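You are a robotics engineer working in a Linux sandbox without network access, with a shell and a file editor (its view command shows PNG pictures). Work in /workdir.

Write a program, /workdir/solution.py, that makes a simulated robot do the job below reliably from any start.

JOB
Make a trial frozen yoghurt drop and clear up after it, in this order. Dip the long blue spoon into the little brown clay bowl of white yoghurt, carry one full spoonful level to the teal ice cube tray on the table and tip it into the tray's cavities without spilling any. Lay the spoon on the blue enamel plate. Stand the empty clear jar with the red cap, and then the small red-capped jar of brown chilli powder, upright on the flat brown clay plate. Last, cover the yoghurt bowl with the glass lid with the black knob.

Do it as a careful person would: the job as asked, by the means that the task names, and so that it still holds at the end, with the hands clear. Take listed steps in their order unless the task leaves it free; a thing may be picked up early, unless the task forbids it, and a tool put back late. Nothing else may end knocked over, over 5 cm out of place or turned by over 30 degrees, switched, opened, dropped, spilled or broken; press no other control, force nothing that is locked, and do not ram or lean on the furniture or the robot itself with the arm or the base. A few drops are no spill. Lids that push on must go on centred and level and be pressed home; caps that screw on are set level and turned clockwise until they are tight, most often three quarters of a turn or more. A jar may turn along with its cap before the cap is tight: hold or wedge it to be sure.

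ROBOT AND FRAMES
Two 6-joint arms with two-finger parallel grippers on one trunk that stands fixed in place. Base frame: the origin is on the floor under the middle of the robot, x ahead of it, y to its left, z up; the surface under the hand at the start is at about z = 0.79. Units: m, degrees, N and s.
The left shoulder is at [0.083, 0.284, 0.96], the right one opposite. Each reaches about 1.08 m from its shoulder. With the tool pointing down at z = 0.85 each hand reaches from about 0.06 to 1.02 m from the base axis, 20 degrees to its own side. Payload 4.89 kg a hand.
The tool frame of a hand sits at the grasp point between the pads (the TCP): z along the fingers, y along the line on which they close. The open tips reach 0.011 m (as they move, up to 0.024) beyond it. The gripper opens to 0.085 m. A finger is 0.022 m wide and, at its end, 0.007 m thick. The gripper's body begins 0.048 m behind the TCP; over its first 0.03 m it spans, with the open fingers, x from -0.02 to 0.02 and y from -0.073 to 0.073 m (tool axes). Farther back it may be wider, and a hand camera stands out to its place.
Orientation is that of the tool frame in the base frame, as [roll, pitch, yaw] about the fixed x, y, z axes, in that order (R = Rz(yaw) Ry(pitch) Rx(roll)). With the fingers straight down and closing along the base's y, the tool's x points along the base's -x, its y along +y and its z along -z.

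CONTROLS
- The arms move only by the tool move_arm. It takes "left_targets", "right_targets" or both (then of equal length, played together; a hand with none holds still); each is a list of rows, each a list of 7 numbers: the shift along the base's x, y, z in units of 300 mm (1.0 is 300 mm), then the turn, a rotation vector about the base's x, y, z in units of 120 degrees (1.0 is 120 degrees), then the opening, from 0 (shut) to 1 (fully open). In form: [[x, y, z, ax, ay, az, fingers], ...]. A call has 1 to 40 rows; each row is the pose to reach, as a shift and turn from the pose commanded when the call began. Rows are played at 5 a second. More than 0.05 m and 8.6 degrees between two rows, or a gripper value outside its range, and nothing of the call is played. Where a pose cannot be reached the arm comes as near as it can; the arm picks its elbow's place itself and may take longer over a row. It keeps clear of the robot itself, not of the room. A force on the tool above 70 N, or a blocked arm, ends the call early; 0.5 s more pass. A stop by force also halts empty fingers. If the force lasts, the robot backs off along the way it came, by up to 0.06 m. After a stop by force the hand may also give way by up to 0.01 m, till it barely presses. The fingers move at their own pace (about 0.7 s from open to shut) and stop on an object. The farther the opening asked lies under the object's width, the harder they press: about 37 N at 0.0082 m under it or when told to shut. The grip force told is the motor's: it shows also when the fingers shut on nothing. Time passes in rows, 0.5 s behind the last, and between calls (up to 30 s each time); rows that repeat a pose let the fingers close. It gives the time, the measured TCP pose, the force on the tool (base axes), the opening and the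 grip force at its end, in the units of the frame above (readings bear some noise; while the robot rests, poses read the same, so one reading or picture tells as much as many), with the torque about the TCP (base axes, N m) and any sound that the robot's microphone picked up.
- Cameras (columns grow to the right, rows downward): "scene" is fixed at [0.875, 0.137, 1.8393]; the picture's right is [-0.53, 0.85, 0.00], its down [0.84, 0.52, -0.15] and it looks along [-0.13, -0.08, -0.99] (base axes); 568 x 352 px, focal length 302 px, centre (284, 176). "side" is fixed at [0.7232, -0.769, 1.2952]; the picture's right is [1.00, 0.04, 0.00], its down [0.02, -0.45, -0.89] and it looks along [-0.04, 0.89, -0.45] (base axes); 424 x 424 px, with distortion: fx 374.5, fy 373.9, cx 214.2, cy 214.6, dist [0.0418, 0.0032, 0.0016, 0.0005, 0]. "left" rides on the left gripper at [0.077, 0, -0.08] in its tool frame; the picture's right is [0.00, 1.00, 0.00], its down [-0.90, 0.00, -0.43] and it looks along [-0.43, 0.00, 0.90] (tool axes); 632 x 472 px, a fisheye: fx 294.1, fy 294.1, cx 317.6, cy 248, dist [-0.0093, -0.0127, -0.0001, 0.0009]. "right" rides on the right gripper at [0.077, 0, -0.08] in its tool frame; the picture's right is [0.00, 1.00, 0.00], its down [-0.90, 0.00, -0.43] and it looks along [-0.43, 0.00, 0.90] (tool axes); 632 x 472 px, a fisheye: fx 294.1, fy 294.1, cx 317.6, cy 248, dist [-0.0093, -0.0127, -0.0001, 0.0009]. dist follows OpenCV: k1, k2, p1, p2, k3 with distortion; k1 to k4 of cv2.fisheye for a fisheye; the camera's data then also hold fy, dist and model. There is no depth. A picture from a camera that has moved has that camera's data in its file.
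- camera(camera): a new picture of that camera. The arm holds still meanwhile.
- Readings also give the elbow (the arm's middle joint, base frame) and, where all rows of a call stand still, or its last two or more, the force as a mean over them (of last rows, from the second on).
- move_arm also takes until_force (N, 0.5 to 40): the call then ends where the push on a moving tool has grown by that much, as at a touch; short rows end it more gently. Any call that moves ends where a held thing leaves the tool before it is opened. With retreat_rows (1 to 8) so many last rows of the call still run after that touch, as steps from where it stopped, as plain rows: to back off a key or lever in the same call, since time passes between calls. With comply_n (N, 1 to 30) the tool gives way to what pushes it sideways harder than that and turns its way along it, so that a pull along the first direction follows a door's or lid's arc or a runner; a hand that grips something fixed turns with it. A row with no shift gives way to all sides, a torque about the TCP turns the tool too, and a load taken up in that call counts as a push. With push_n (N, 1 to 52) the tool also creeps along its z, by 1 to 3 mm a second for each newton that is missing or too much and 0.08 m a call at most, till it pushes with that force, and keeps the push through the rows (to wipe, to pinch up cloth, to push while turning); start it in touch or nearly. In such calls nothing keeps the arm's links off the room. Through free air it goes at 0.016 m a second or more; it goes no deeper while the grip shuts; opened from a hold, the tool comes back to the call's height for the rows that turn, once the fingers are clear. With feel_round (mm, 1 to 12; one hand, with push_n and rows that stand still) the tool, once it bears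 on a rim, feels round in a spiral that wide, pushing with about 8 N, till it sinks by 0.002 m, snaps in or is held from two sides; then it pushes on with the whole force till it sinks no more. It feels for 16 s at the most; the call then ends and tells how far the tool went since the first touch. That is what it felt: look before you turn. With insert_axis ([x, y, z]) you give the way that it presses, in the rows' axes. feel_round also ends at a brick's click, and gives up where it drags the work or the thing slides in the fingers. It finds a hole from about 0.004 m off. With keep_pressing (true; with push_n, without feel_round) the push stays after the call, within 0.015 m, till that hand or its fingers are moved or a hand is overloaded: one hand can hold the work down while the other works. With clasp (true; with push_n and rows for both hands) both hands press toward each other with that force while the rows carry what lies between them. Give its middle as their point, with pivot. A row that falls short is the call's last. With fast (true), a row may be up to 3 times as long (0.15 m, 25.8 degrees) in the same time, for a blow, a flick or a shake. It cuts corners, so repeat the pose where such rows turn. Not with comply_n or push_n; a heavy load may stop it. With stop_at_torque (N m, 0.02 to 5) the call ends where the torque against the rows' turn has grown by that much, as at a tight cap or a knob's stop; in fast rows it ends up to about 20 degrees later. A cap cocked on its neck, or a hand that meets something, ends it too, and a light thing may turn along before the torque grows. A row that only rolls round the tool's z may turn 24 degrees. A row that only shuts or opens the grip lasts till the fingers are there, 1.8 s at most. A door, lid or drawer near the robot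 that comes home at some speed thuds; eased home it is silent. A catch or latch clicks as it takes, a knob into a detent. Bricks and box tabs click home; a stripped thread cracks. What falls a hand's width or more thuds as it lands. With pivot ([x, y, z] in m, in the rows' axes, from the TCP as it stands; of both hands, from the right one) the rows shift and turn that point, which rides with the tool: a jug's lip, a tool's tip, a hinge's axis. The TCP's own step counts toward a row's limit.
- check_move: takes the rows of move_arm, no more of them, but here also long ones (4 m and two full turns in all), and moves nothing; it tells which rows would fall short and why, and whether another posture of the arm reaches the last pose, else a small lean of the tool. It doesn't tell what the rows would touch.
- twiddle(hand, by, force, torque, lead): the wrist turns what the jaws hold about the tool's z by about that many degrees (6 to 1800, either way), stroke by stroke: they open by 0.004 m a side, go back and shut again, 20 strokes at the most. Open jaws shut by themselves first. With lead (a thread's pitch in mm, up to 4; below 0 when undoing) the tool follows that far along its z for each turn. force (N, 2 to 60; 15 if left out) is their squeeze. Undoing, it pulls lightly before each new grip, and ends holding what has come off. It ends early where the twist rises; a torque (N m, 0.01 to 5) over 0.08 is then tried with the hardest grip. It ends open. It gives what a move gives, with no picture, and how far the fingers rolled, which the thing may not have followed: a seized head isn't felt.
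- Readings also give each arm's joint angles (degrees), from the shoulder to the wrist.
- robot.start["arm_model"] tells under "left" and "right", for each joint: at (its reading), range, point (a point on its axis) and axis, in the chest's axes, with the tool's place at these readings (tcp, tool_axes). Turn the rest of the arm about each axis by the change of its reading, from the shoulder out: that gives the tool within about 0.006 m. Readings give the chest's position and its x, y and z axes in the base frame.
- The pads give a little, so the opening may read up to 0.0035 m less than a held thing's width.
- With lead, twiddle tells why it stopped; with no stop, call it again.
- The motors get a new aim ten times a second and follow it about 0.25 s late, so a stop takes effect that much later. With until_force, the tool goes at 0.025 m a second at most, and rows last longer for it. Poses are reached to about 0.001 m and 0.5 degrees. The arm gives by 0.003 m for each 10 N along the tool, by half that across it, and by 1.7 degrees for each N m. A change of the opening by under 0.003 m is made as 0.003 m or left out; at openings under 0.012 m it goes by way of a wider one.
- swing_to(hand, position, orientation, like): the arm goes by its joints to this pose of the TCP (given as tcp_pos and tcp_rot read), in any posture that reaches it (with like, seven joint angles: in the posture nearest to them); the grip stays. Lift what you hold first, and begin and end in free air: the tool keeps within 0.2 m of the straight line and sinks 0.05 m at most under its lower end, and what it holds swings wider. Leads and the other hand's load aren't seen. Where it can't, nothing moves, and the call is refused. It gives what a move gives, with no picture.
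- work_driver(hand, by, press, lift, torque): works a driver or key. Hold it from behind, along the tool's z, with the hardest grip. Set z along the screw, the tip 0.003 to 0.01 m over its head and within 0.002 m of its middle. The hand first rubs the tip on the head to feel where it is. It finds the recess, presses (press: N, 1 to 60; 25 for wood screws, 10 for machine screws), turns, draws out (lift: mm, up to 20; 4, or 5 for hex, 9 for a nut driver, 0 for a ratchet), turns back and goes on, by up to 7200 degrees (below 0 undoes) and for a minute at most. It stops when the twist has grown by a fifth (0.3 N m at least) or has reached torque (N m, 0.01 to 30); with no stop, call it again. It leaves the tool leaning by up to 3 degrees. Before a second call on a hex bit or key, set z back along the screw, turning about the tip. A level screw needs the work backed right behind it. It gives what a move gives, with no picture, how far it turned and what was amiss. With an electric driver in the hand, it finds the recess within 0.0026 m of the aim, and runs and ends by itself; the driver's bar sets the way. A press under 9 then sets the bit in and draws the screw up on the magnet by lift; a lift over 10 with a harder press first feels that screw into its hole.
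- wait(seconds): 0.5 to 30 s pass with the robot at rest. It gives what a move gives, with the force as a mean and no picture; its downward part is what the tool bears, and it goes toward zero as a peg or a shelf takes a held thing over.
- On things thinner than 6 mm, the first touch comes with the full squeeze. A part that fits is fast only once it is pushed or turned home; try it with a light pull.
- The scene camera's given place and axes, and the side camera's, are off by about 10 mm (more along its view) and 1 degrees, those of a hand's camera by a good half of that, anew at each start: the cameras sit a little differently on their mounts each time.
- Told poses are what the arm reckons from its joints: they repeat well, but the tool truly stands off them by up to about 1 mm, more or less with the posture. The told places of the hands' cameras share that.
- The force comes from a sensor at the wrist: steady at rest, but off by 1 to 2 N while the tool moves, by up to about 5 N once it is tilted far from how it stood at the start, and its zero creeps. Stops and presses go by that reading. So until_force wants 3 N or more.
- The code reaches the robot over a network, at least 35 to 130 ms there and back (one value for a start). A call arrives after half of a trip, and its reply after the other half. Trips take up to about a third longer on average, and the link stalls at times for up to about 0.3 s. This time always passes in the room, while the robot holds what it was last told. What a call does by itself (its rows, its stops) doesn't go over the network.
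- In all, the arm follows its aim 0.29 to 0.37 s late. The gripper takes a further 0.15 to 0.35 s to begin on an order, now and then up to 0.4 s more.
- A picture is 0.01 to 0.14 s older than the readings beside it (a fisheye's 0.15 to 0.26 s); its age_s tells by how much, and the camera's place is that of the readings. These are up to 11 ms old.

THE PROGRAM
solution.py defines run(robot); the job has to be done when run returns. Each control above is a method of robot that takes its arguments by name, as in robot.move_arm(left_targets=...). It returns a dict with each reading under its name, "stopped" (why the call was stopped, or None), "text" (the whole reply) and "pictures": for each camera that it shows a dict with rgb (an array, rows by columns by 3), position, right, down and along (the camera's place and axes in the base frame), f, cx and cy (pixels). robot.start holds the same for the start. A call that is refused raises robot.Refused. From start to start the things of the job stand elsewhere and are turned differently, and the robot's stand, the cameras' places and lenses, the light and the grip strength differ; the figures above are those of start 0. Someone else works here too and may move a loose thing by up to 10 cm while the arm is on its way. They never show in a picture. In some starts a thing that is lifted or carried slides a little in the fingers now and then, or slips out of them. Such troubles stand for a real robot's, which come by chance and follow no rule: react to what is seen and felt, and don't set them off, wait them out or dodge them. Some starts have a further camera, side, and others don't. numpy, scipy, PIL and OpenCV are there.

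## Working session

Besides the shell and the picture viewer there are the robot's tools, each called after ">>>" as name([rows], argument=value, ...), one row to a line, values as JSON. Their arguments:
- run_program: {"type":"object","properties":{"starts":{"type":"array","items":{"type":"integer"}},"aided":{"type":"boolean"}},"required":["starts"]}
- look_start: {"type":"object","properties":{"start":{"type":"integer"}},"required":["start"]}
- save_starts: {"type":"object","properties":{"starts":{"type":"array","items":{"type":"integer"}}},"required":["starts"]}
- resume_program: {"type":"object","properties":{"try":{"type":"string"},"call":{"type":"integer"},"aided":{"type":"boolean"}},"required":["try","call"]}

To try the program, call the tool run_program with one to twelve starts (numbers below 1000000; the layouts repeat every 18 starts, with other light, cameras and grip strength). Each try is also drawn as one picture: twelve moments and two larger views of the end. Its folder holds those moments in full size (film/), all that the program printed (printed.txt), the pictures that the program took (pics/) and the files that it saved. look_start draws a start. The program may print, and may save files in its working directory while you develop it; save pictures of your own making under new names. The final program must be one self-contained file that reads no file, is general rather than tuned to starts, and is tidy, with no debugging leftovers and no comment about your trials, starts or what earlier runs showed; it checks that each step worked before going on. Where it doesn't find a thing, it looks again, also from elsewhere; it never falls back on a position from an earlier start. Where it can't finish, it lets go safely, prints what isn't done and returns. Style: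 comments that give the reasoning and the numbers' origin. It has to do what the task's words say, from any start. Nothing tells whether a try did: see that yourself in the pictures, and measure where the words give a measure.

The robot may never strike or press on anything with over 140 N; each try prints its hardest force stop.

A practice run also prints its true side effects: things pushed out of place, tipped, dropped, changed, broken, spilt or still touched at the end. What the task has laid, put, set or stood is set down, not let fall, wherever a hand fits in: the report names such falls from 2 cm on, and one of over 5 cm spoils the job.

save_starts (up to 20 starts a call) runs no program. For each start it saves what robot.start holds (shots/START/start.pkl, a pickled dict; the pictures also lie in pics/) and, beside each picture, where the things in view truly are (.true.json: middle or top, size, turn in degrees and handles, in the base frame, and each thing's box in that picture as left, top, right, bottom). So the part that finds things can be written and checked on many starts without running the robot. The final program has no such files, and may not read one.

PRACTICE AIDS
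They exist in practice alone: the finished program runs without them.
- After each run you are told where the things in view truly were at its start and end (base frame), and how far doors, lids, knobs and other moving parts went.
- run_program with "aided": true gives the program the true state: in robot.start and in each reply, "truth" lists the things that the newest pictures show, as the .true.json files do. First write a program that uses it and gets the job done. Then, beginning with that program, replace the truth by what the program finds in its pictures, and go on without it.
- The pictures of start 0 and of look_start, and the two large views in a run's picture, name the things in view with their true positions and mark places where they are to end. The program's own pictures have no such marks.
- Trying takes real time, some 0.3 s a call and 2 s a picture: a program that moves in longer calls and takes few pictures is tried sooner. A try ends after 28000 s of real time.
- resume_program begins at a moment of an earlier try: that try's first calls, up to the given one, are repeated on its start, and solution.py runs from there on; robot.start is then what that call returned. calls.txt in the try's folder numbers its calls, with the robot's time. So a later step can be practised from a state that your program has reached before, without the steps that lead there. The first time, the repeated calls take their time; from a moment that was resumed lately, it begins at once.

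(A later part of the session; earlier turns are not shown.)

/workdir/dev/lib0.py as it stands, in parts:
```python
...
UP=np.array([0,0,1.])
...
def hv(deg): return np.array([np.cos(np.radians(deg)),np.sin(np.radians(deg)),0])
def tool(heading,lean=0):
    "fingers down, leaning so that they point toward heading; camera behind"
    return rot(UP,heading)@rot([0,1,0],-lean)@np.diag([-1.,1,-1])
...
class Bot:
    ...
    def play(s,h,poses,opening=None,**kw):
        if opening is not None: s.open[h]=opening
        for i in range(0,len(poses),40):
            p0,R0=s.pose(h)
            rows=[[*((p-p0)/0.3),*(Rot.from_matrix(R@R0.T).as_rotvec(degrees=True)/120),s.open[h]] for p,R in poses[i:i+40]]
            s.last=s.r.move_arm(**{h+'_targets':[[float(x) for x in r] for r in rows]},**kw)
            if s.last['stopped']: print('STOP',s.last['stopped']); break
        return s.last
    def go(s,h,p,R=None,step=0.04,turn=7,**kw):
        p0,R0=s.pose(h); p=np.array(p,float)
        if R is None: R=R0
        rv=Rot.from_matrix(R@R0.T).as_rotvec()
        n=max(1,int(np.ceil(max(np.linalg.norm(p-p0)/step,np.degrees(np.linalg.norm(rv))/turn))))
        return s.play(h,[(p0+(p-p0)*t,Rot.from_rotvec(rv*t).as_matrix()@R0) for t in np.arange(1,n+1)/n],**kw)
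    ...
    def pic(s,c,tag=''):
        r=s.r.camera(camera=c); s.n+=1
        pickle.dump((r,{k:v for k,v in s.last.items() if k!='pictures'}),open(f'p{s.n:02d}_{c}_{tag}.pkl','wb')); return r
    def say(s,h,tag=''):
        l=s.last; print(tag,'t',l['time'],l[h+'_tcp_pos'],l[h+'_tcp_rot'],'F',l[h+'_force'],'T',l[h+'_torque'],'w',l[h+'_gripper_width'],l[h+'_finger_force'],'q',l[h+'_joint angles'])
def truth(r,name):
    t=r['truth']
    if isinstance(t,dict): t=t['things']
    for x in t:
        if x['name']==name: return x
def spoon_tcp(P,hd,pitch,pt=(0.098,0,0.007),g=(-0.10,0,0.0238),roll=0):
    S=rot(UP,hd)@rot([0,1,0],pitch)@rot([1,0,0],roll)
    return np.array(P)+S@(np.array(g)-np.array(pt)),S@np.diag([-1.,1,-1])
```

View /workdir/tmp/m.png

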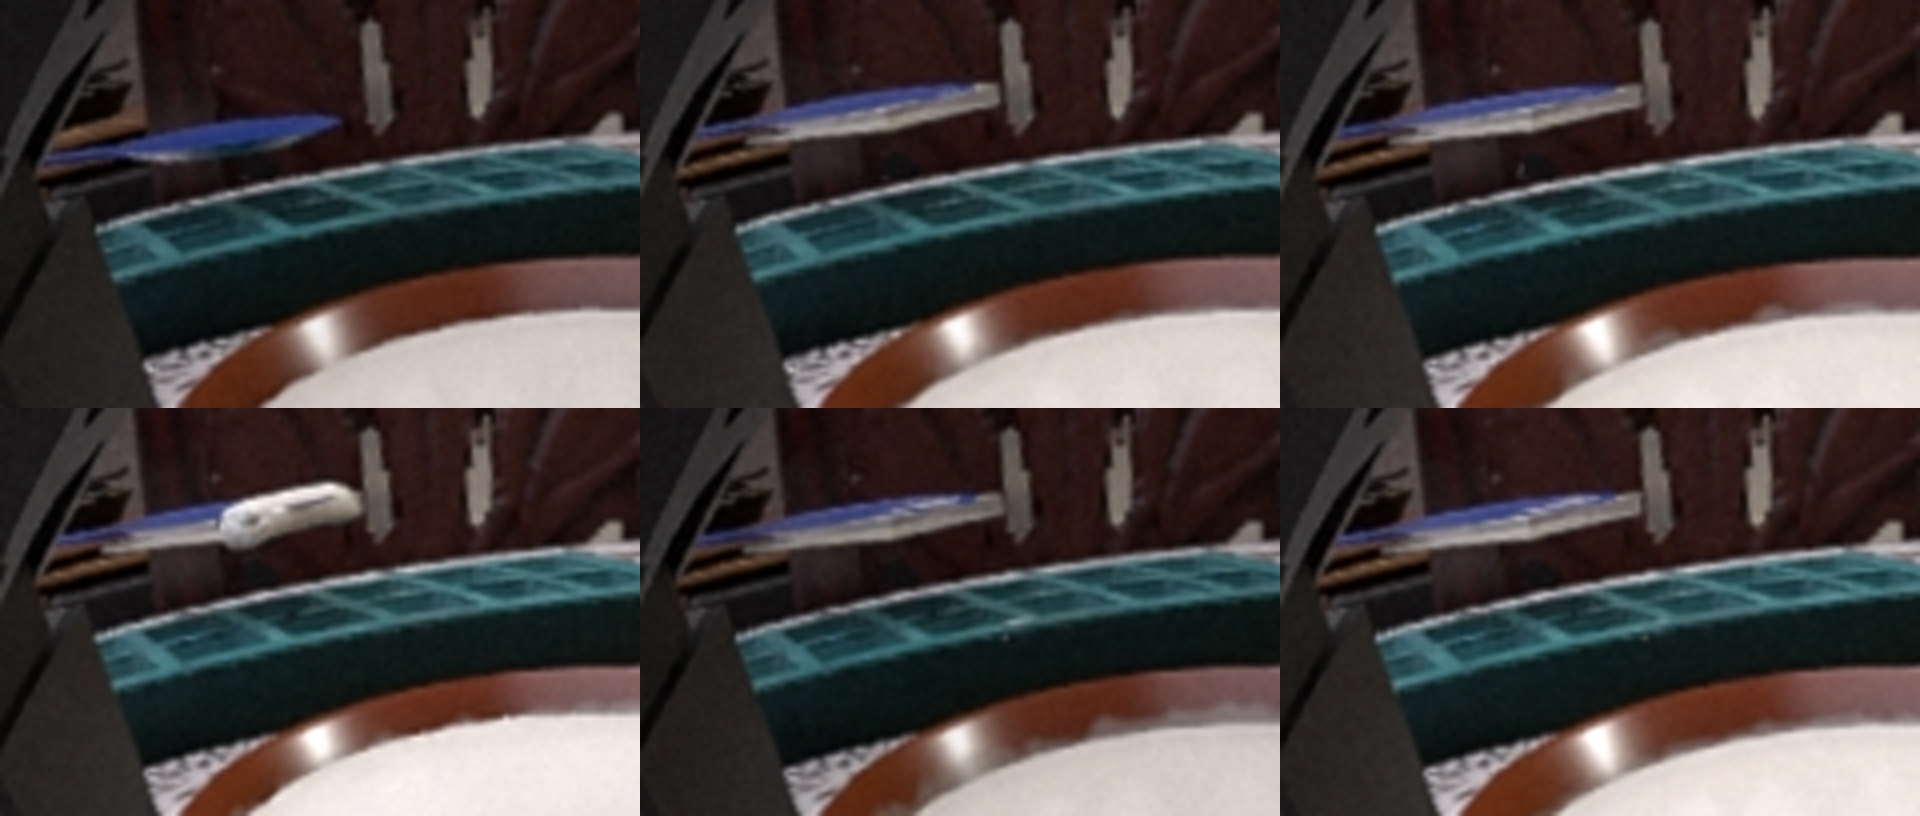

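```bash
cd /workdir; cat > dev/e10.py <<'E'
def run(robot):
    b=Bot(robot); h='left'; hd=-60; TIP=(0.139,0,0.005)
    cav=np.array([0.72-0.0705,0.32-0.0225,0.85])
    b.go('right',[0.65,0.0,0.95],tool(60,20))
    b.go(h,*spoon_tcp(cav,hd,0,TIP),step=0.01,turn=2)
    b.go('right',[0.65,0.255,0.91],tool(70,22)); b.say('right');
    for a in (0,10,20,35,50):
        b.go(h,*spoon_tcp(cav,hd,a,TIP),step=0.01,turn=2); r=b.pic('right','d')
    robot.wait(seconds=3); b.pic('right','d')
    b.go('right',[0.6,-0.1,1.0],tool(30,0))
    b.go(h,*spoon_tcp(cav+[0,0,0.08],hd,30,TIP))
    b.go(h,[0.72,0.29,0.88],tool(-20,0)); b.pic(h)
E
cat dev/lib0.py dev/e10.py > solution.py
```

```text
(no output)
```

>>> resume_program(try="012_start0", call=33, aided=true)

```text
start 0: the program ran to its end; ended at 85 s after 19 calls; force stops 0; side effects: enamel spoon is still touched; picture: runs/013_start0/film.png
truly, at the start (base frame, m): enamel spoon middle [0.72, -0.139, 0.793], turned -90.0 degrees; nut bowl middle [0.7, 0.078, 0.811], turned -90.0 degrees; ice cube tray middle [0.72, 0.32, 0.806], turned 0.0 degrees; enamel plate middle [0.918, -0.037, 0.801], turned 89.0 degrees; small jar middle [0.88, -0.24, 0.854], turned -90.0 degrees; clay plate middle [0.97, 0.2, 0.801], turned -90.0 degrees; chilli powder jar middle [0.97, 0.39, 0.844], turned -90.0 degrees; slow cooker lid middle [0.424, 0.063, 0.821], turned -119.0 degrees; small jar cap middle [0.88, -0.24, 0.929], turned -90.0 degrees; chilli powder jar cap middle [0.97, 0.39, 0.909], turned -90.0 degrees
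truly, at the end (base frame, m): enamel spoon middle [0.813, 0.257, 0.86], turned -20.0 degrees; nut bowl middle [0.7, 0.078, 0.811], turned -90.0 degrees; ice cube tray middle [0.72, 0.32, 0.806], turned 0.0 degrees; enamel plate middle [0.918, -0.037, 0.801], turned 89.0 degrees; small jar middle [0.88, -0.24, 0.854], turned -90.0 degrees; clay plate middle [0.97, 0.2, 0.801], turned -90.0 degrees; chilli powder jar middle [0.97, 0.39, 0.844], turned -90.0 degrees; slow cooker lid middle [0.424, 0.063, 0.821], turned -119.0 degrees; chilli powder jar cap middle [0.97, 0.39, 0.909], turned -90.0 degrees; small jar cap middle [0.88, -0.24, 0.929], turned -90.0 degrees
 t 63.7 [0.6495, 0.2547, 0.91] [-179.8, 21.7, -110.2] F [0.2, 1.6, 0.2] T [-0.19, 0.06, -0.02] w 0.0851 0.2 q [37.1, 51.7, 0.0, 56.1, 126.5, 78.6, -30.8]
```

```bash
cd /workdir; R=$(ls -d runs/* | tail -1); python3 - <<E
import cv2,glob,numpy as np
fs=[f for f in sorted(glob.glob('$R/pics/*.png')) if 'scene' not in f and 'side' not in f][-7:]
ims=[cv2.resize(cv2.imread(f)[(180 if 'right' in f else 60):,200:440][:200],None,fx=2,fy=2,interpolation=cv2.INTER_CUBIC) for f in fs]
while len(ims)%4: ims.append(ims[0]*0)
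cv2.imwrite('tmp/m.png',np.vstack([np.hstack(ims[i:i+4]) for i in range(0,len(ims),4)]))
E
```

```text
(no output)
```

View /workdir/tmp/m.png

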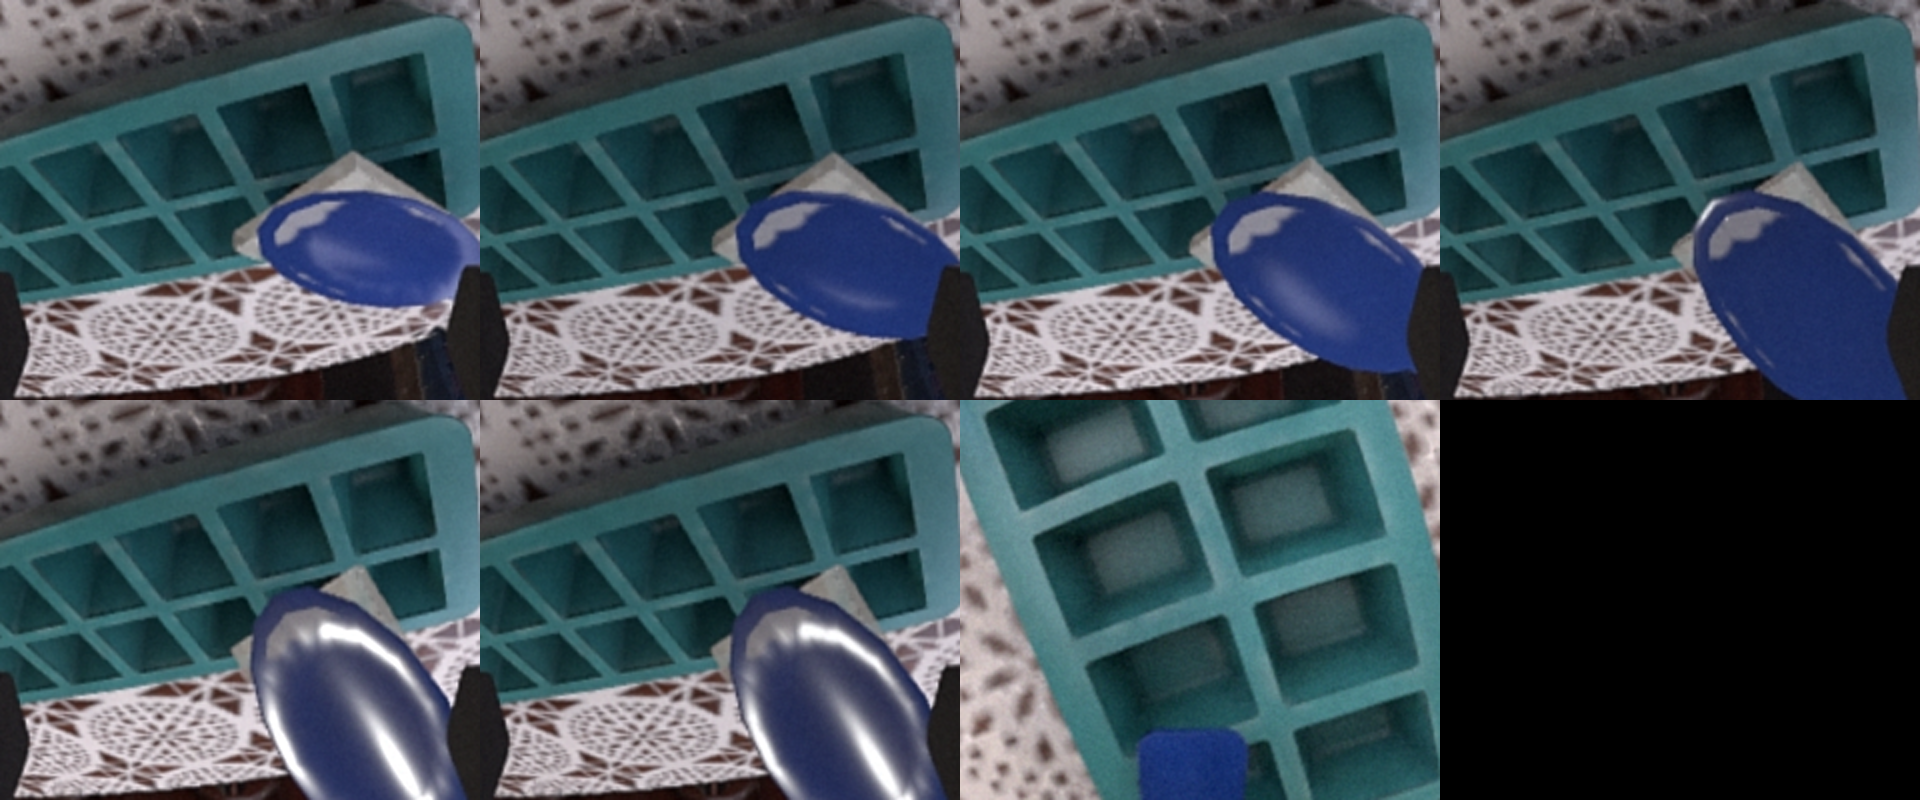

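```bash
cd /workdir; cat > dev/e11.py <<'E'
def run(robot):
    b=Bot(robot); h='left'; hd=-60; C=np.array([0.70,0.08,0]); TIP=(0.1385,0,0.0)
    def P(u,z,a=None,roll=0):
        if a is None: a=np.degrees(np.arctan2(0.8335-z,u+0.064))
        return spoon_tcp(C+u*hv(hd)+z*UP,hd,a,TIP,roll=roll)
    def look(tag):
        r=b.pic('right',tag); s=truth(r,'enamel spoon'); print(tag,b.last['time'],s and (s['tilt'],s['foot_top_z']),truth(r,'nut bowl')['centre'])
    def along(keys,n):
        k=np.array(keys); t=np.arange(1,(len(k)-1)*n+1)/n
        return [P(*[np.interp(s,np.arange(len(k)),k[:,j]) for j in range(k.shape[1])]) for s in t]
    def enter(u,z):
        a=np.degrees(np.arctan2(0.8335-z,u+0.064))
        b.go(h,*P(0.045,0.85,0),step=0.02)
        b.play(h,along([(0.045,0.85,0),(u,0.838,a),(u,z,a)],7)+[P(u,z)]*5)
    b.go('right',[0.66,0.0,0.97],tool(70,15))
    b.go('right',C-0.03*hv(80)+0.90*UP,tool(80,22))
    K=[(-0.01,0.798),(0.005,0.798),(0.023,0.798),(0.035,0.803),(0.045,0.811),(0.054,0.823),(0.054,0.837),(0.054,0.843)]
    for n in (1,2,4):
        enter(*K[0]); b.play(h,along(K,n)); look(f'sweep{n}')
    enter(0.033,0.803); b.play(h,[P(0.045,0.838,0)],fast=True); look('fast0')
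    enter(0.033,0.803); b.play(h,[P(0.045,0.848,-7)],fast=True); look('fast-7')
    enter(0.033,0.803); b.play(h,[P(0.033,0.84,17)]); look('straight')
    enter(0.033,0.803); look('in')
    for k in [(0.04,0.809),(0.045,0.813),(0.048,0.817),(0.05,0.821),(0.05,0.826)]:
        b.play(h,[P(*k)]); look(f'z{k[1]}')
E
cat dev/lib0.py dev/e11.py > solution.py
cat > tmp/crop.py <<'E'
import cv2,glob,pickle,numpy as np,sys
R=sys.argv[1]; r0,r1,c0,c1,z,n=map(int,sys.argv[2:8])
fs=sorted(glob.glob(R+'/p*right*.pkl')); ims=[]
for f in fs:
    im=pickle.load(open(f,'rb'))[0]['pictures']['right']['rgb']
    im=cv2.resize(im[r0:r1,c0:c1,::-1][::-1,::-1],None,fx=z/10,fy=z/10,interpolation=cv2.INTER_CUBIC); cv2.putText(im,f.split('/')[-1][:-4].replace('_right',''),(5,20),0,0.6,(0,0,255),2); ims.append(im)
while len(ims)%n: ims.append(ims[0]*0)
cv2.imwrite('tmp/m.png',np.vstack([np.hstack(ims[i:i+n]) for i in range(0,len(ims),n)]))
E
```

```text
(no output)
```

>>> resume_program(try="003_start0", call=21, aided=true)

```text
start 0: the program ran to its end; ended at 94 s after 39 calls; force stops 0; side effects: enamel spoon is still touched; picture: runs/014_start0/film.png
truly, at the start (base frame, m): enamel spoon middle [0.72, -0.139, 0.793], turned -90.0 degrees; nut bowl middle [0.7, 0.078, 0.811], turned -90.0 degrees; ice cube tray middle [0.72, 0.32, 0.806], turned 0.0 degrees; enamel plate middle [0.918, -0.037, 0.801], turned 89.0 degrees; small jar middle [0.88, -0.24, 0.854], turned -90.0 degrees; clay plate middle [0.97, 0.2, 0.801], turned -90.0 degrees; chilli powder jar middle [0.97, 0.39, 0.844], turned -90.0 degrees; slow cooker lid middle [0.424, 0.063, 0.821], turned -119.0 degrees; small jar cap middle [0.88, -0.24, 0.929], turned -90.0 degrees; chilli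 powder jar cap middle [0.97, 0.39, 0.909], turned -90.0 degrees
truly, at the end (base frame, m): enamel spoon middle [0.656, 0.155, 0.839], turned -60.0 degrees; nut bowl middle [0.7, 0.078, 0.811], turned -90.0 degrees; ice cube tray middle [0.72, 0.32, 0.806], turned 0.0 degrees; enamel plate middle [0.918, -0.037, 0.801], turned 89.0 degrees; small jar middle [0.88, -0.24, 0.854], turned -90.0 degrees; clay plate middle [0.97, 0.2, 0.801], turned -90.0 degrees; chilli powder jar middle [0.97, 0.39, 0.844], turned -90.0 degrees; slow cooker lid middle [0.424, 0.063, 0.821], turned -119.0 degrees; small jar cap middle [0.88, -0.24, 0.929], turned -90.0 degrees; chilli powder jar cap middle [0.97, 0.39, 0.909], turned -90.0 degrees
sweep1 39.5 (8, [0.821, 0.868]) [0.7, 0.078, 0.811]
sweep2 49.0 (8, [0.822, 0.866]) [0.7, 0.078, 0.811]
sweep4 61.3 (7, [0.822, 0.865]) [0.7, 0.078, 0.811]
fast0 68.2 (3, [0.837, 0.858]) [0.7, 0.078, 0.811]
fast-7 75.0 (4, [0.821, 0.845]) [0.7, 0.078, 0.811]
straight 81.9 (20, [0.828, 0.93]) [0.7, 0.078, 0.811]
in 88.0 (19, [0.8, 0.895]) [0.7, 0.078, 0.811]
z0.809 89.2 (15, [0.805, 0.882]) [0.7, 0.078, 0.811]
z0.813 90.3 (12, [0.809, 0.873]) [0.7, 0.078, 0.811]
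z0.817 91.4 (9, [0.814, 0.867]) [0.7, 0.078, 0.811]
z0.821 92.5 (7, [0.819, 0.86]) [0.7, 0.078, 0.811]
z0.826 93.6 (5, [0.824, 0.854]) [0.7, 0.078, 0.811]
```

```bash
cd /workdir; R=$(ls -d runs/* | tail -1); python3 tmp/crop.py $R 175 335 200 440 18 4
```

```text
(no output)
```

View /workdir/tmp/m.png

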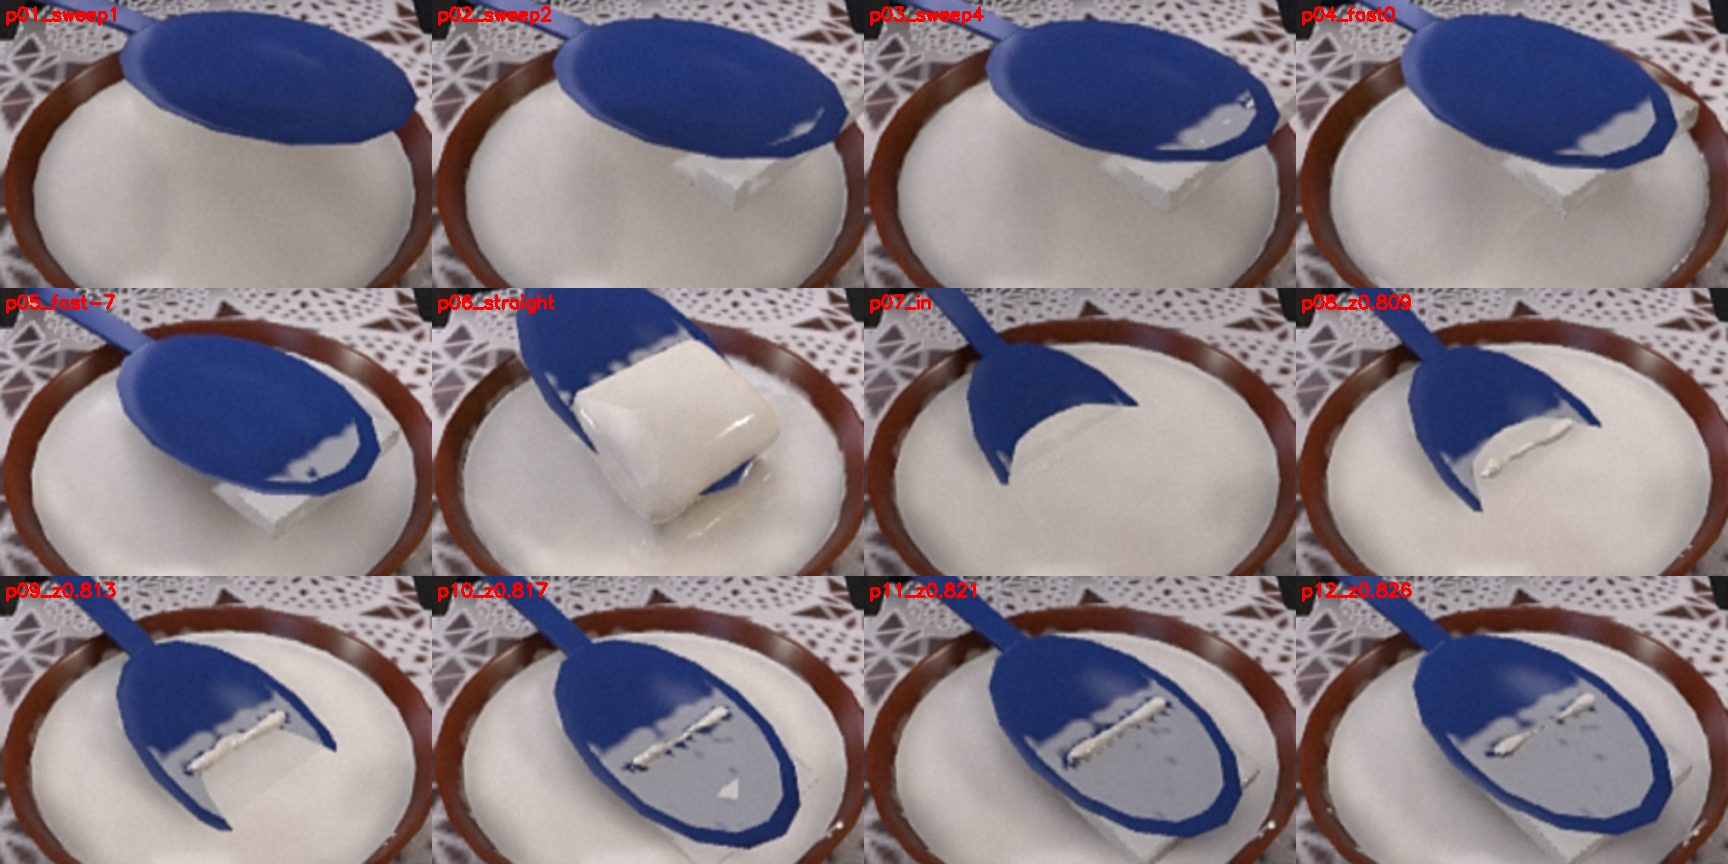

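```bash
cd /workdir; ls; ls dev tmp; cat dev/lib0.py; cat dev/e11.py
```

```text
dev
pics
runs
shots
solution.py
start0
tmp
dev:
cam0.py
e1.py
e10.py
e11.py
e2.py
e3.py
e4.py
e5.py
e6.py
e7.py
e8.py
e9.py
lib0.py

tmp:
cal.py
cal0.pkl
crop.py
g4.py
geo.py
geo2.py
geo3.py
lev.py
m.png
m1.png
mont.py
mp.py
tab.py
import numpy as np, cv2, pickle
from scipy.spatial.transform import Rotation as Rot
UP=np.array([0,0,1.])
def unit(v): v=np.asarray(v,float); return v/np.linalg.norm(v)
def rot(axis,deg): return Rot.from_rotvec(unit(axis)*np.radians(deg)).as_matrix()
def hv(deg): return np.array([np.cos(np.radians(deg)),np.sin(np.radians(deg)),0])
def tool(heading,lean=0):
    "fingers down, leaning so that they point toward heading; camera behind"
    return rot(UP,heading)@rot([0,1,0],-lean)@np.diag([-1.,1,-1])
def ik(hand,p,R):
    s=1 if hand=='right' else -1
    base=np.array([0.06,-0.42*s,0.96])
    z=R[:,2]; W=p-0.2422*z; v=W-base
    d=np.hypot(v[0],v[1])
    if d<0.14: return None
    phi=np.arctan2(v[1],v[0])-np.arcsin(s*0.134/d)
    e=np.array([np.cos(phi),np.sin(phi),0]); n=np.array([-e[1],e[0],0])
    a=np.cross(z,n); a/=np.linalg.norm(a)
    P=v-0.0997*a; r,h=P@e,P[2]; L=np.hypot(r,h)
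    c=(L*L-0.425**2-0.3922**2)/(2*0.425*0.3922)
    if abs(c)>1: return None
    q3=np.arccos(c); q1=np.arctan2(r,h)-np.arctan2(0.3922*np.sin(q3),0.425+0.3922*np.cos(q3))
    q4=q1+q3+np.arctan2(a[2],a@e)
    q5=np.arccos(s*z@n)
    q6=s*np.arctan2(R[:,1]@a,-R[:,0]@a)
    return np.degrees([s*phi,q1,0,q3,q4,q5,q6])
class Bot:
    def __init__(s,robot):
        s.r=robot; s.last=robot.start
        s.open={h:min(1,robot.start[h+'_gripper_width']/0.085) if robot.start[h+'_finger_force']<3 else 0 for h in('left','right')}
        s.n=0
    def pose(s,h):
        return np.array(s.last[h+'_tcp_pos']),Rot.from_euler('xyz',s.last[h+'_tcp_rot'],degrees=True).as_matrix()
    def play(s,h,poses,opening=None,**kw):
        if opening is not None: s.open[h]=opening
        for i in range(0,len(poses),40):
            p0,R0=s.pose(h)
            rows=[[*((p-p0)/0.3),*(Rot.from_matrix(R@R0.T).as_rotvec(degrees=True)/120),s.open[h]] for p,R in poses[i:i+40]]
            s.last=s.r.move_arm(**{h+'_targets':[[float(x) for x in r] for r in rows]},**kw)
            if s.last['stopped']: print('STOP',s.last['stopped']); break
        return s.last
    def go(s,h,p,R=None,step=0.04,turn=7,**kw):
        p0,R0=s.pose(h); p=np.array(p,float)
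        if R is None: R=R0
        rv=Rot.from_matrix(R@R0.T).as_rotvec()
        n=max(1,int(np.ceil(max(np.linalg.norm(p-p0)/step,np.degrees(np.linalg.norm(rv))/turn))))
        return s.play(h,[(p0+(p-p0)*t,Rot.from_rotvec(rv*t).as_matrix()@R0) for t in np.arange(1,n+1)/n],**kw)
    def grip(s,h,w):
        return s.play(h,[s.pose(h)],opening=min(1,w/0.085))
    def pic(s,c,tag=''):
        r=s.r.camera(camera=c); s.n+=1
        pickle.dump((r,{k:v for k,v in s.last.items() if k!='pictures'}),open(f'p{s.n:02d}_{c}_{tag}.pkl','wb')); return r
    def say(s,h,tag=''):
        l=s.last; print(tag,'t',l['time'],l[h+'_tcp_pos'],l[h+'_tcp_rot'],'F',l[h+'_force'],'T',l[h+'_torque'],'w',l[h+'_gripper_width'],l[h+'_finger_force'],'q',l[h+'_joint angles'])
def truth(r,name):
    t=r['truth']
    if isinstance(t,dict): t=t['things']
    for x in t:
        if x['name']==name: return x
def spoon_tcp(P,hd,pitch,pt=(0.098,0,0.007),g=(-0.10,0,0.0238),roll=0):
    S=rot(UP,hd)@rot([0,1,0],pitch)@rot([1,0,0],roll)
    return np.array(P)+S@(np.array(g)-np.array(pt)),S@np.diag([-1.,1,-1])
def run(robot):
    b=Bot(robot); h='left'; hd=-60; C=np.array([0.70,0.08,0]); TIP=(0.1385,0,0.0)
    def P(u,z,a=None,roll=0):
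        if a is None: a=np.degrees(np.arctan2(0.8335-z,u+0.064))
        return spoon_tcp(C+u*hv(hd)+z*UP,hd,a,TIP,roll=roll)
    def look(tag):
        r=b.pic('right',tag); s=truth(r,'enamel spoon'); print(tag,b.last['time'],s and (s['tilt'],s['foot_top_z']),truth(r,'nut bowl')['centre'])
    def along(keys,n):
        k=np.array(keys); t=np.arange(1,(len(k)-1)*n+1)/n
        return [P(*[np.interp(s,np.arange(len(k)),k[:,j]) for j in range(k.shape[1])]) for s in t]
    def enter(u,z):
        a=np.degrees(np.arctan2(0.8335-z,u+0.064))
        b.go(h,*P(0.045,0.85,0),step=0.02)
        b.play(h,along([(0.045,0.85,0),(u,0.838,a),(u,z,a)],7)+[P(u,z)]*5)
    b.go('right',[0.66,0.0,0.97],tool(70,15))
    b.go('right',C-0.03*hv(80)+0.90*UP,tool(80,22))
    K=[(-0.01,0.798),(0.005,0.798),(0.023,0.798),(0.035,0.803),(0.045,0.811),(0.054,0.823),(0.054,0.837),(0.054,0.843)]
    for n in (1,2,4):
        enter(*K[0]); b.play(h,along(K,n)); look(f'sweep{n}')
    enter(0.033,0.803); b.play(h,[P(0.045,0.838,0)],fast=True); look('fast0')
    enter(0.033,0.803); b.play(h,[P(0.045,0.848,-7)],fast=True); look('fast-7')
    enter(0.033,0.803); b.play(h,[P(0.033,0.84,17)]); look('straight')
    enter(0.033,0.803); look('in')
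    for k in [(0.04,0.809),(0.045,0.813),(0.048,0.817),(0.05,0.821),(0.05,0.826)]:
        b.play(h,[P(*k)]); look(f'z{k[1]}')
```

```bash
cd /workdir; cat dev/cam0.py; cat tmp/cal.py; cat tmp/crop.py; cat tmp/geo.py; ls -R runs 2>/dev/null | head -30; ls -d */
```

```text
import numpy as np, cv2
from scipy.spatial.transform import Rotation as Rot
from scipy.optimize import least_squares
TABLE=0.79
class View:
    def __init__(s,pic,mount=None):
        s.pic=pic; s.rgb=pic['rgb']
        s.p0=np.array(pic['position'],float)
        u,_,vt=np.linalg.svd(np.array([pic['right'],pic['down'],pic['along']],float).T); s.R0=u@vt
        s.f=np.array([pic['f'],pic.get('fy',pic['f'])]); s.c=np.array([pic['cx'],pic['cy']])
        s.model=pic.get('model'); s.dist=np.array(pic.get('dist',np.zeros(5)),float)
        s.set(np.zeros(6) if mount is None else mount)
    def set(s,m):
        s.p=s.p0+s.R0@m[:3]; s.R=s.R0@Rot.from_rotvec(m[3:6]).as_matrix(); return s
    def project(s,P):
        X=(np.asarray(P,float)-s.p)@s.R
        r=np.hypot(X[...,0],X[...,1])+1e-12
        if s.model=='fisheye':
            t=np.arctan2(r,X[...,2]); k=s.dist; t2=t*t
            d=t*(1+t2*(k[0]+t2*(k[1]+t2*(k[2]+t2*k[3]))))
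            xy=X[...,:2]*(d/r)[...,None]
            xy[t>1.3]=9
        else:
            x,y=X[...,0]/X[...,2],X[...,1]/X[...,2]; k=s.dist; r2=x*x+y*y
            g=1+r2*(k[0]+r2*(k[1]+r2*k[4]))
            xy=np.stack([x*g+2*k[2]*x*y+k[3]*(r2+2*x*x),y*g+k[2]*(r2+2*y*y)+2*k[3]*x*y],-1)
            xy[X[...,2]<=0]=9
        return xy*s.f+s.c
    def local(s,uv):
        uv=np.asarray(uv,float).reshape(-1,1,2); K=np.array([[s.f[0],0,s.c[0]],[0,s.f[1],s.c[1]],[0,0,1]])
        xy=(cv2.fisheye.undistortPoints if s.model=='fisheye' else cv2.undistortPoints)(uv,K,s.dist).reshape(-1,2)
        d=np.c_[xy,np.ones(len(xy))]; return d/np.linalg.norm(d,axis=1,keepdims=True)
    def hit(s,uv,z):
        d=s.local(uv)@s.R.T; return s.p+d*((z-s.p[2])/d[:,2])[:,None]
    def plan(s,x0,x1,y0,y1,z,res):
        X,Y=np.meshgrid(np.arange(x0,x1,res),np.arange(y0,y1,res),indexing='ij')
        uv=s.project(np.stack([X,Y,0*X+z],-1)).astype(np.float32)
        h,w=s.rgb.shape[:2]
        ok=(uv[...,0]>1)&(uv[...,0]<w-2)&(uv[...,1]>1)&(uv[...,1]<h-2)
        if s.model=='fisheye':
            ok&=np.linalg.norm(uv-s.c,axis=-1)<300
            ok&=~((uv[...,1]>285)&(np.abs(uv[...,0]-s.c[0])>75))&(uv[...,1]<415)
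        return cv2.remap(s.rgb,uv[...,0],uv[...,1],cv2.INTER_LINEAR),ok,uv
def matches(a,b,reach=0.024,res=0.0015,half=16):
    box=(0.25,1.15,-0.45,0.55,TABLE,res)
    (A,oa,ua),(B,ob,ub)=a.plan(*box),b.plan(*box)
    A,B=[cv2.GaussianBlur(I[...,1].astype(np.float32),(0,0),0.8) for I in(A,B)]
    m=int(reach/res); out=[]
    for i in range(half+m,A.shape[0]-half-m,20):
        for j in range(half+m,A.shape[1]-half-m,20):
            sa=np.s_[i-half:i+half+1,j-half:j+half+1]; sb=np.s_[i-half-m:i+half+m+1,j-half-m:j+half+m+1]
            if not(oa[sa].all() and ob[sa].all()) or A[sa].std()<10: continue
            c=cv2.matchTemplate(B[sb],A[sa],cv2.TM_CCOEFF_NORMED)
            k,l=np.unravel_index(c.argmax(),c.shape)
            if c[k,l]<0.8 or min(k,l)==0 or max(k,l)==2*m: continue
            dk=0.5*(c[k-1,l]-c[k+1,l])/(c[k-1,l]-2*c[k,l]+c[k+1,l]); dl=0.5*(c[k,l-1]-c[k,l+1])/(c[k,l-1]-2*c[k,l]+c[k,l+1])
            P=np.array([box[0]+i*res,box[2]+j*res,TABLE])
            out.append([P,P+res*np.array([k+dk-m,l+dl-m,0])])
    if not out: return None
    out=np.array(out); return a.local(a.project(out[:,0])),b.local(b.project(out[:,1]))
def ground(v,d,z):
    d=d@v.R.T; return v.p[:2]+d[:,:2]*((z-v.p[2])/d[:,2])[:,None]
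exec(open('dev/cam0.py').read())
import pickle,glob,itertools
V={}
st=pickle.load(open('shots/0/start.pkl','rb'))
for h in('left','right'): V['s_'+h]=(h,View(st['pictures'][h]))
for f in sorted(glob.glob('runs/002_start0/p*.pkl')):
    r,l=pickle.load(open(f,'rb')); h=list(r['pictures'])[0]; V[f.split('/')[-1][:3]]=(h,View(r['pictures'][h]))
use=['s_left','s_right','p01','p02','p03','p04','p05','p06','p11']
x=np.zeros(13); x[12]=0.79
for it in range(2):
    M=[(a,b,matches(V[a][1],V[b][1],0.024 if it==0 else 0.006)) for a,b in itertools.combinations(use,2)]
    M=[m for m in M if m[2] is not None]
    def res(x):
        for h,v in V.values(): v.set(x[:6] if h=='left' else x[6:12])
        return np.concatenate([(ground(V[a][1],m[0],x[12])-ground(V[b][1],m[1],x[12])).ravel() for a,b,m in M])
    print('before',np.median(abs(res(x))))
    x=least_squares(res,x,loss='cauchy',f_scale=0.001).x; r=res(x)
    print(len(r),np.median(abs(r)),(x[:3]*1000).round(1),np.degrees(x[3:6]).round(2),(x[6:9]*1000).round(1),np.degrees(x[9:12]).round(2),x[12])
for a,b,m in M: print(a,b,len(m[0]),(np.median(ground(V[a][1],m[0],x[12])-ground(V[b][1],m[1],x[12]),0)*1000).round(2))
pickle.dump(({k:(h,v.pic) for k,(h,v) in V.items()},x),open('tmp/cal0.pkl','wb'))
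import cv2,glob,pickle,numpy as np,sys
R=sys.argv[1]; r0,r1,c0,c1,z,n=map(int,sys.argv[2:8])
fs=sorted(glob.glob(R+'/p*right*.pkl')); ims=[]
for f in fs:
    im=pickle.load(open(f,'rb'))[0]['pictures']['right']['rgb']
    im=cv2.resize(im[r0:r1,c0:c1,::-1][::-1,::-1],None,fx=z/10,fy=z/10,interpolation=cv2.INTER_CUBIC); cv2.putText(im,f.split('/')[-1][:-4].replace('_right',''),(5,20),0,0.6,(0,0,255),2); ims.append(im)
while len(ims)%n: ims.append(ims[0]*0)
cv2.imwrite('tmp/m.png',np.vstack([np.hstack(ims[i:i+n]) for i in range(0,len(ims),n)]))
exec(open('dev/cam0.py').read())
import pickle
P,x=pickle.load(open('tmp/cal0.pkl','rb'))
V={k:View(p,x[:6] if h=='left' else x[6:12]) for k,(h,p) in P.items()}
def sect(v,o,a,b,ra,rb,res,grid=0.01):
    o,a,b=map(np.array,(o,a,b))
    A,B=np.meshgrid(np.arange(*ra,res),np.arange(rb[1],rb[0],-res))
    uv=v.project(o+A[...,None]*a+B[...,None]*b).astype(np.float32)
    im=cv2.remap(v.rgb,uv[...,0],uv[...,1],cv2.INTER_CUBIC)[...,::-1].copy()
    im=(255*(im/255)**0.7).astype(np.uint8)
    for s in np.arange(np.ceil(ra[0]/grid),ra[1]/grid):
        c=int(round((s*grid-ra[0])/res))
        for t in np.arange(np.ceil(rb[0]/grid),rb[1]/grid):
            r=int(round((rb[1]-t*grid)/res)); cv2.circle(im,(c,r),2 if s==0 or t==0 else 1,(0,255,0),-1)
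            if s==np.ceil(ra[0]/grid): cv2.putText(im,str(int(t*grid*1000)),(2,r+4),0,0.4,(0,0,255),1)
        if s%2==0: cv2.putText(im,str(int(round(s*grid*1000))),(c-10,im.shape[0]-3),0,0.4,(0,0,255),1)
    return im
def stack(rows):
    rows=[np.hstack([np.pad(i,((0,max(j.shape[0] for j in r)-i.shape[0]),(0,4),(0,0))) for i in r]) for r in rows]
    W=max(r.shape[1] for r in rows); cv2.imwrite('tmp/m.png',np.vstack([np.pad(r,((0,4),(0,W-r.shape[1]),(0,0))) for r in rows]))
def side(v,o,*a):
    d=np.array(o)-v.p; d[2]=0; d/=np.linalg.norm(d); return sect(v,o,[d[1],-d[0],0],[0,0,1],*a)
if __name__=='__main__':
  stack([[sect(V['p05'],[0.708,-0.189,0.796],[0,1,0],[-1,0,0],(-0.15,0.15),(-0.04,0.04),0.00025)],
  [sect(V['p02'],[0.72,0.32,0.822],[1,0,0],[0,1,0],(-0.15,0.15),(-0.075,0.075),0.0003),sect(V['p03'],[0.70,0.078,0.831],[1,0,0],[0,1,0],(-0.08,0.08),(-0.075,0.075),0.0003)],
  [side(V['p10'],[0.88,-0.24,0.79],(-0.05,0.05),(-0.01,0.16),0.0003),side(V['p13'],[0.97,0.39,0.79],(-0.05,0.05),(-0.01,0.16),0.0003),side(V['p12'],[0.424,0.063,0.79],(-0.12,0.12),(-0.01,0.08),0.0003)]])
runs:
002_start0
003_start0
004_start0
005_start0
006_start0
007_start0
008_start0
009_start0
010_start0
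011_start0
012_start0
013_start0
014_start0

runs/002_start0:
calls.txt
film
film.png
p01_left_tray.pkl
p02_left_tray.pkl
p03_left_bowl.pkl
p04_left_bowl.pkl
p05_right_spoon.pkl
p06_right_spoon.pkl
p07_right_spoonside.pkl
p08_right_spoonside.pkl
p09_right_bowlside.pkl
p10_right_jarside.pkl
p11_right_lid.pkl
dev/
pics/
runs/
shots/
start0/
tmp/
```

```bash
cd /workdir; python3 tmp/crop.py runs/014_start0 175 335 200 440 18 4; cat runs/014_start0/printed.txt | head -40; tail -60 runs/014_start0/calls.txt | cut -c1-200
```

```text
sweep1 39.5 (8, [0.821, 0.868]) [0.7, 0.078, 0.811]
sweep2 49.0 (8, [0.822, 0.866]) [0.7, 0.078, 0.811]
sweep4 61.3 (7, [0.822, 0.865]) [0.7, 0.078, 0.811]
fast0 68.2 (3, [0.837, 0.858]) [0.7, 0.078, 0.811]
fast-7 75.0 (4, [0.821, 0.845]) [0.7, 0.078, 0.811]
straight 81.9 (20, [0.828, 0.93]) [0.7, 0.078, 0.811]
in 88.0 (19, [0.8, 0.895]) [0.7, 0.078, 0.811]
z0.809 89.2 (15, [0.805, 0.882]) [0.7, 0.078, 0.811]
z0.813 90.3 (12, [0.809, 0.873]) [0.7, 0.078, 0.811]
z0.817 91.4 (9, [0.814, 0.867]) [0.7, 0.078, 0.811]
z0.821 92.5 (7, [0.819, 0.86]) [0.7, 0.078, 0.811]
z0.826 93.6 (5, [0.824, 0.854]) [0.7, 0.078, 0.811]
1 2.6 s move_arm
2 4.2 s move_arm
3 4.3 s camera
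4 7.7 s move_arm
5 8.9 s move_arm
6 10.1 s move_arm
7 11.1 s move_arm
8 12.1 s move_arm
9 12.2 s camera
10 15.2 s move_arm
11 16.2 s move_arm
12 17.8 s move_arm
13 17.9 s camera
14 19.3 s move_arm
15 20.9 s wait
16 21.0 s camera
17 22.4 s move_arm
18 22.5 s camera
19 24.9 s move_arm
20 28.6 s move_arm
21 28.6 s camera
22 29.9 s move_arm
23 31.3 s move_arm
24 32.7 s move_arm
25 37.3 s move_arm
26 39.5 s move_arm
27 39.6 s camera
28 40.8 s move_arm
29 45.4 s move_arm
30 49.0 s move_arm
31 49.1 s camera
32 50.3 s move_arm
33 54.9 s move_arm
34 61.3 s move_arm
35 61.4 s camera
36 62.6 s move_arm
37 67.2 s move_arm
38 68.2 s move_arm
39 68.3 s camera
40 69.3 s move_arm
41 73.9 s move_arm
42 75.0 s move_arm
43 75.1 s camera
44 76.3 s move_arm
45 80.9 s move_arm
46 81.9 s move_arm
47 82.0 s camera
48 83.5 s move_arm
49 88.0 s move_arm
50 88.2 s camera
51 89.2 s move_arm
52 89.3 s camera
53 90.3 s move_arm
54 90.4 s camera
55 91.4 s move_arm
56 91.5 s camera
57 92.5 s move_arm
58 92.6 s camera
59 93.6 s move_arm
60 93.7 s camera
```

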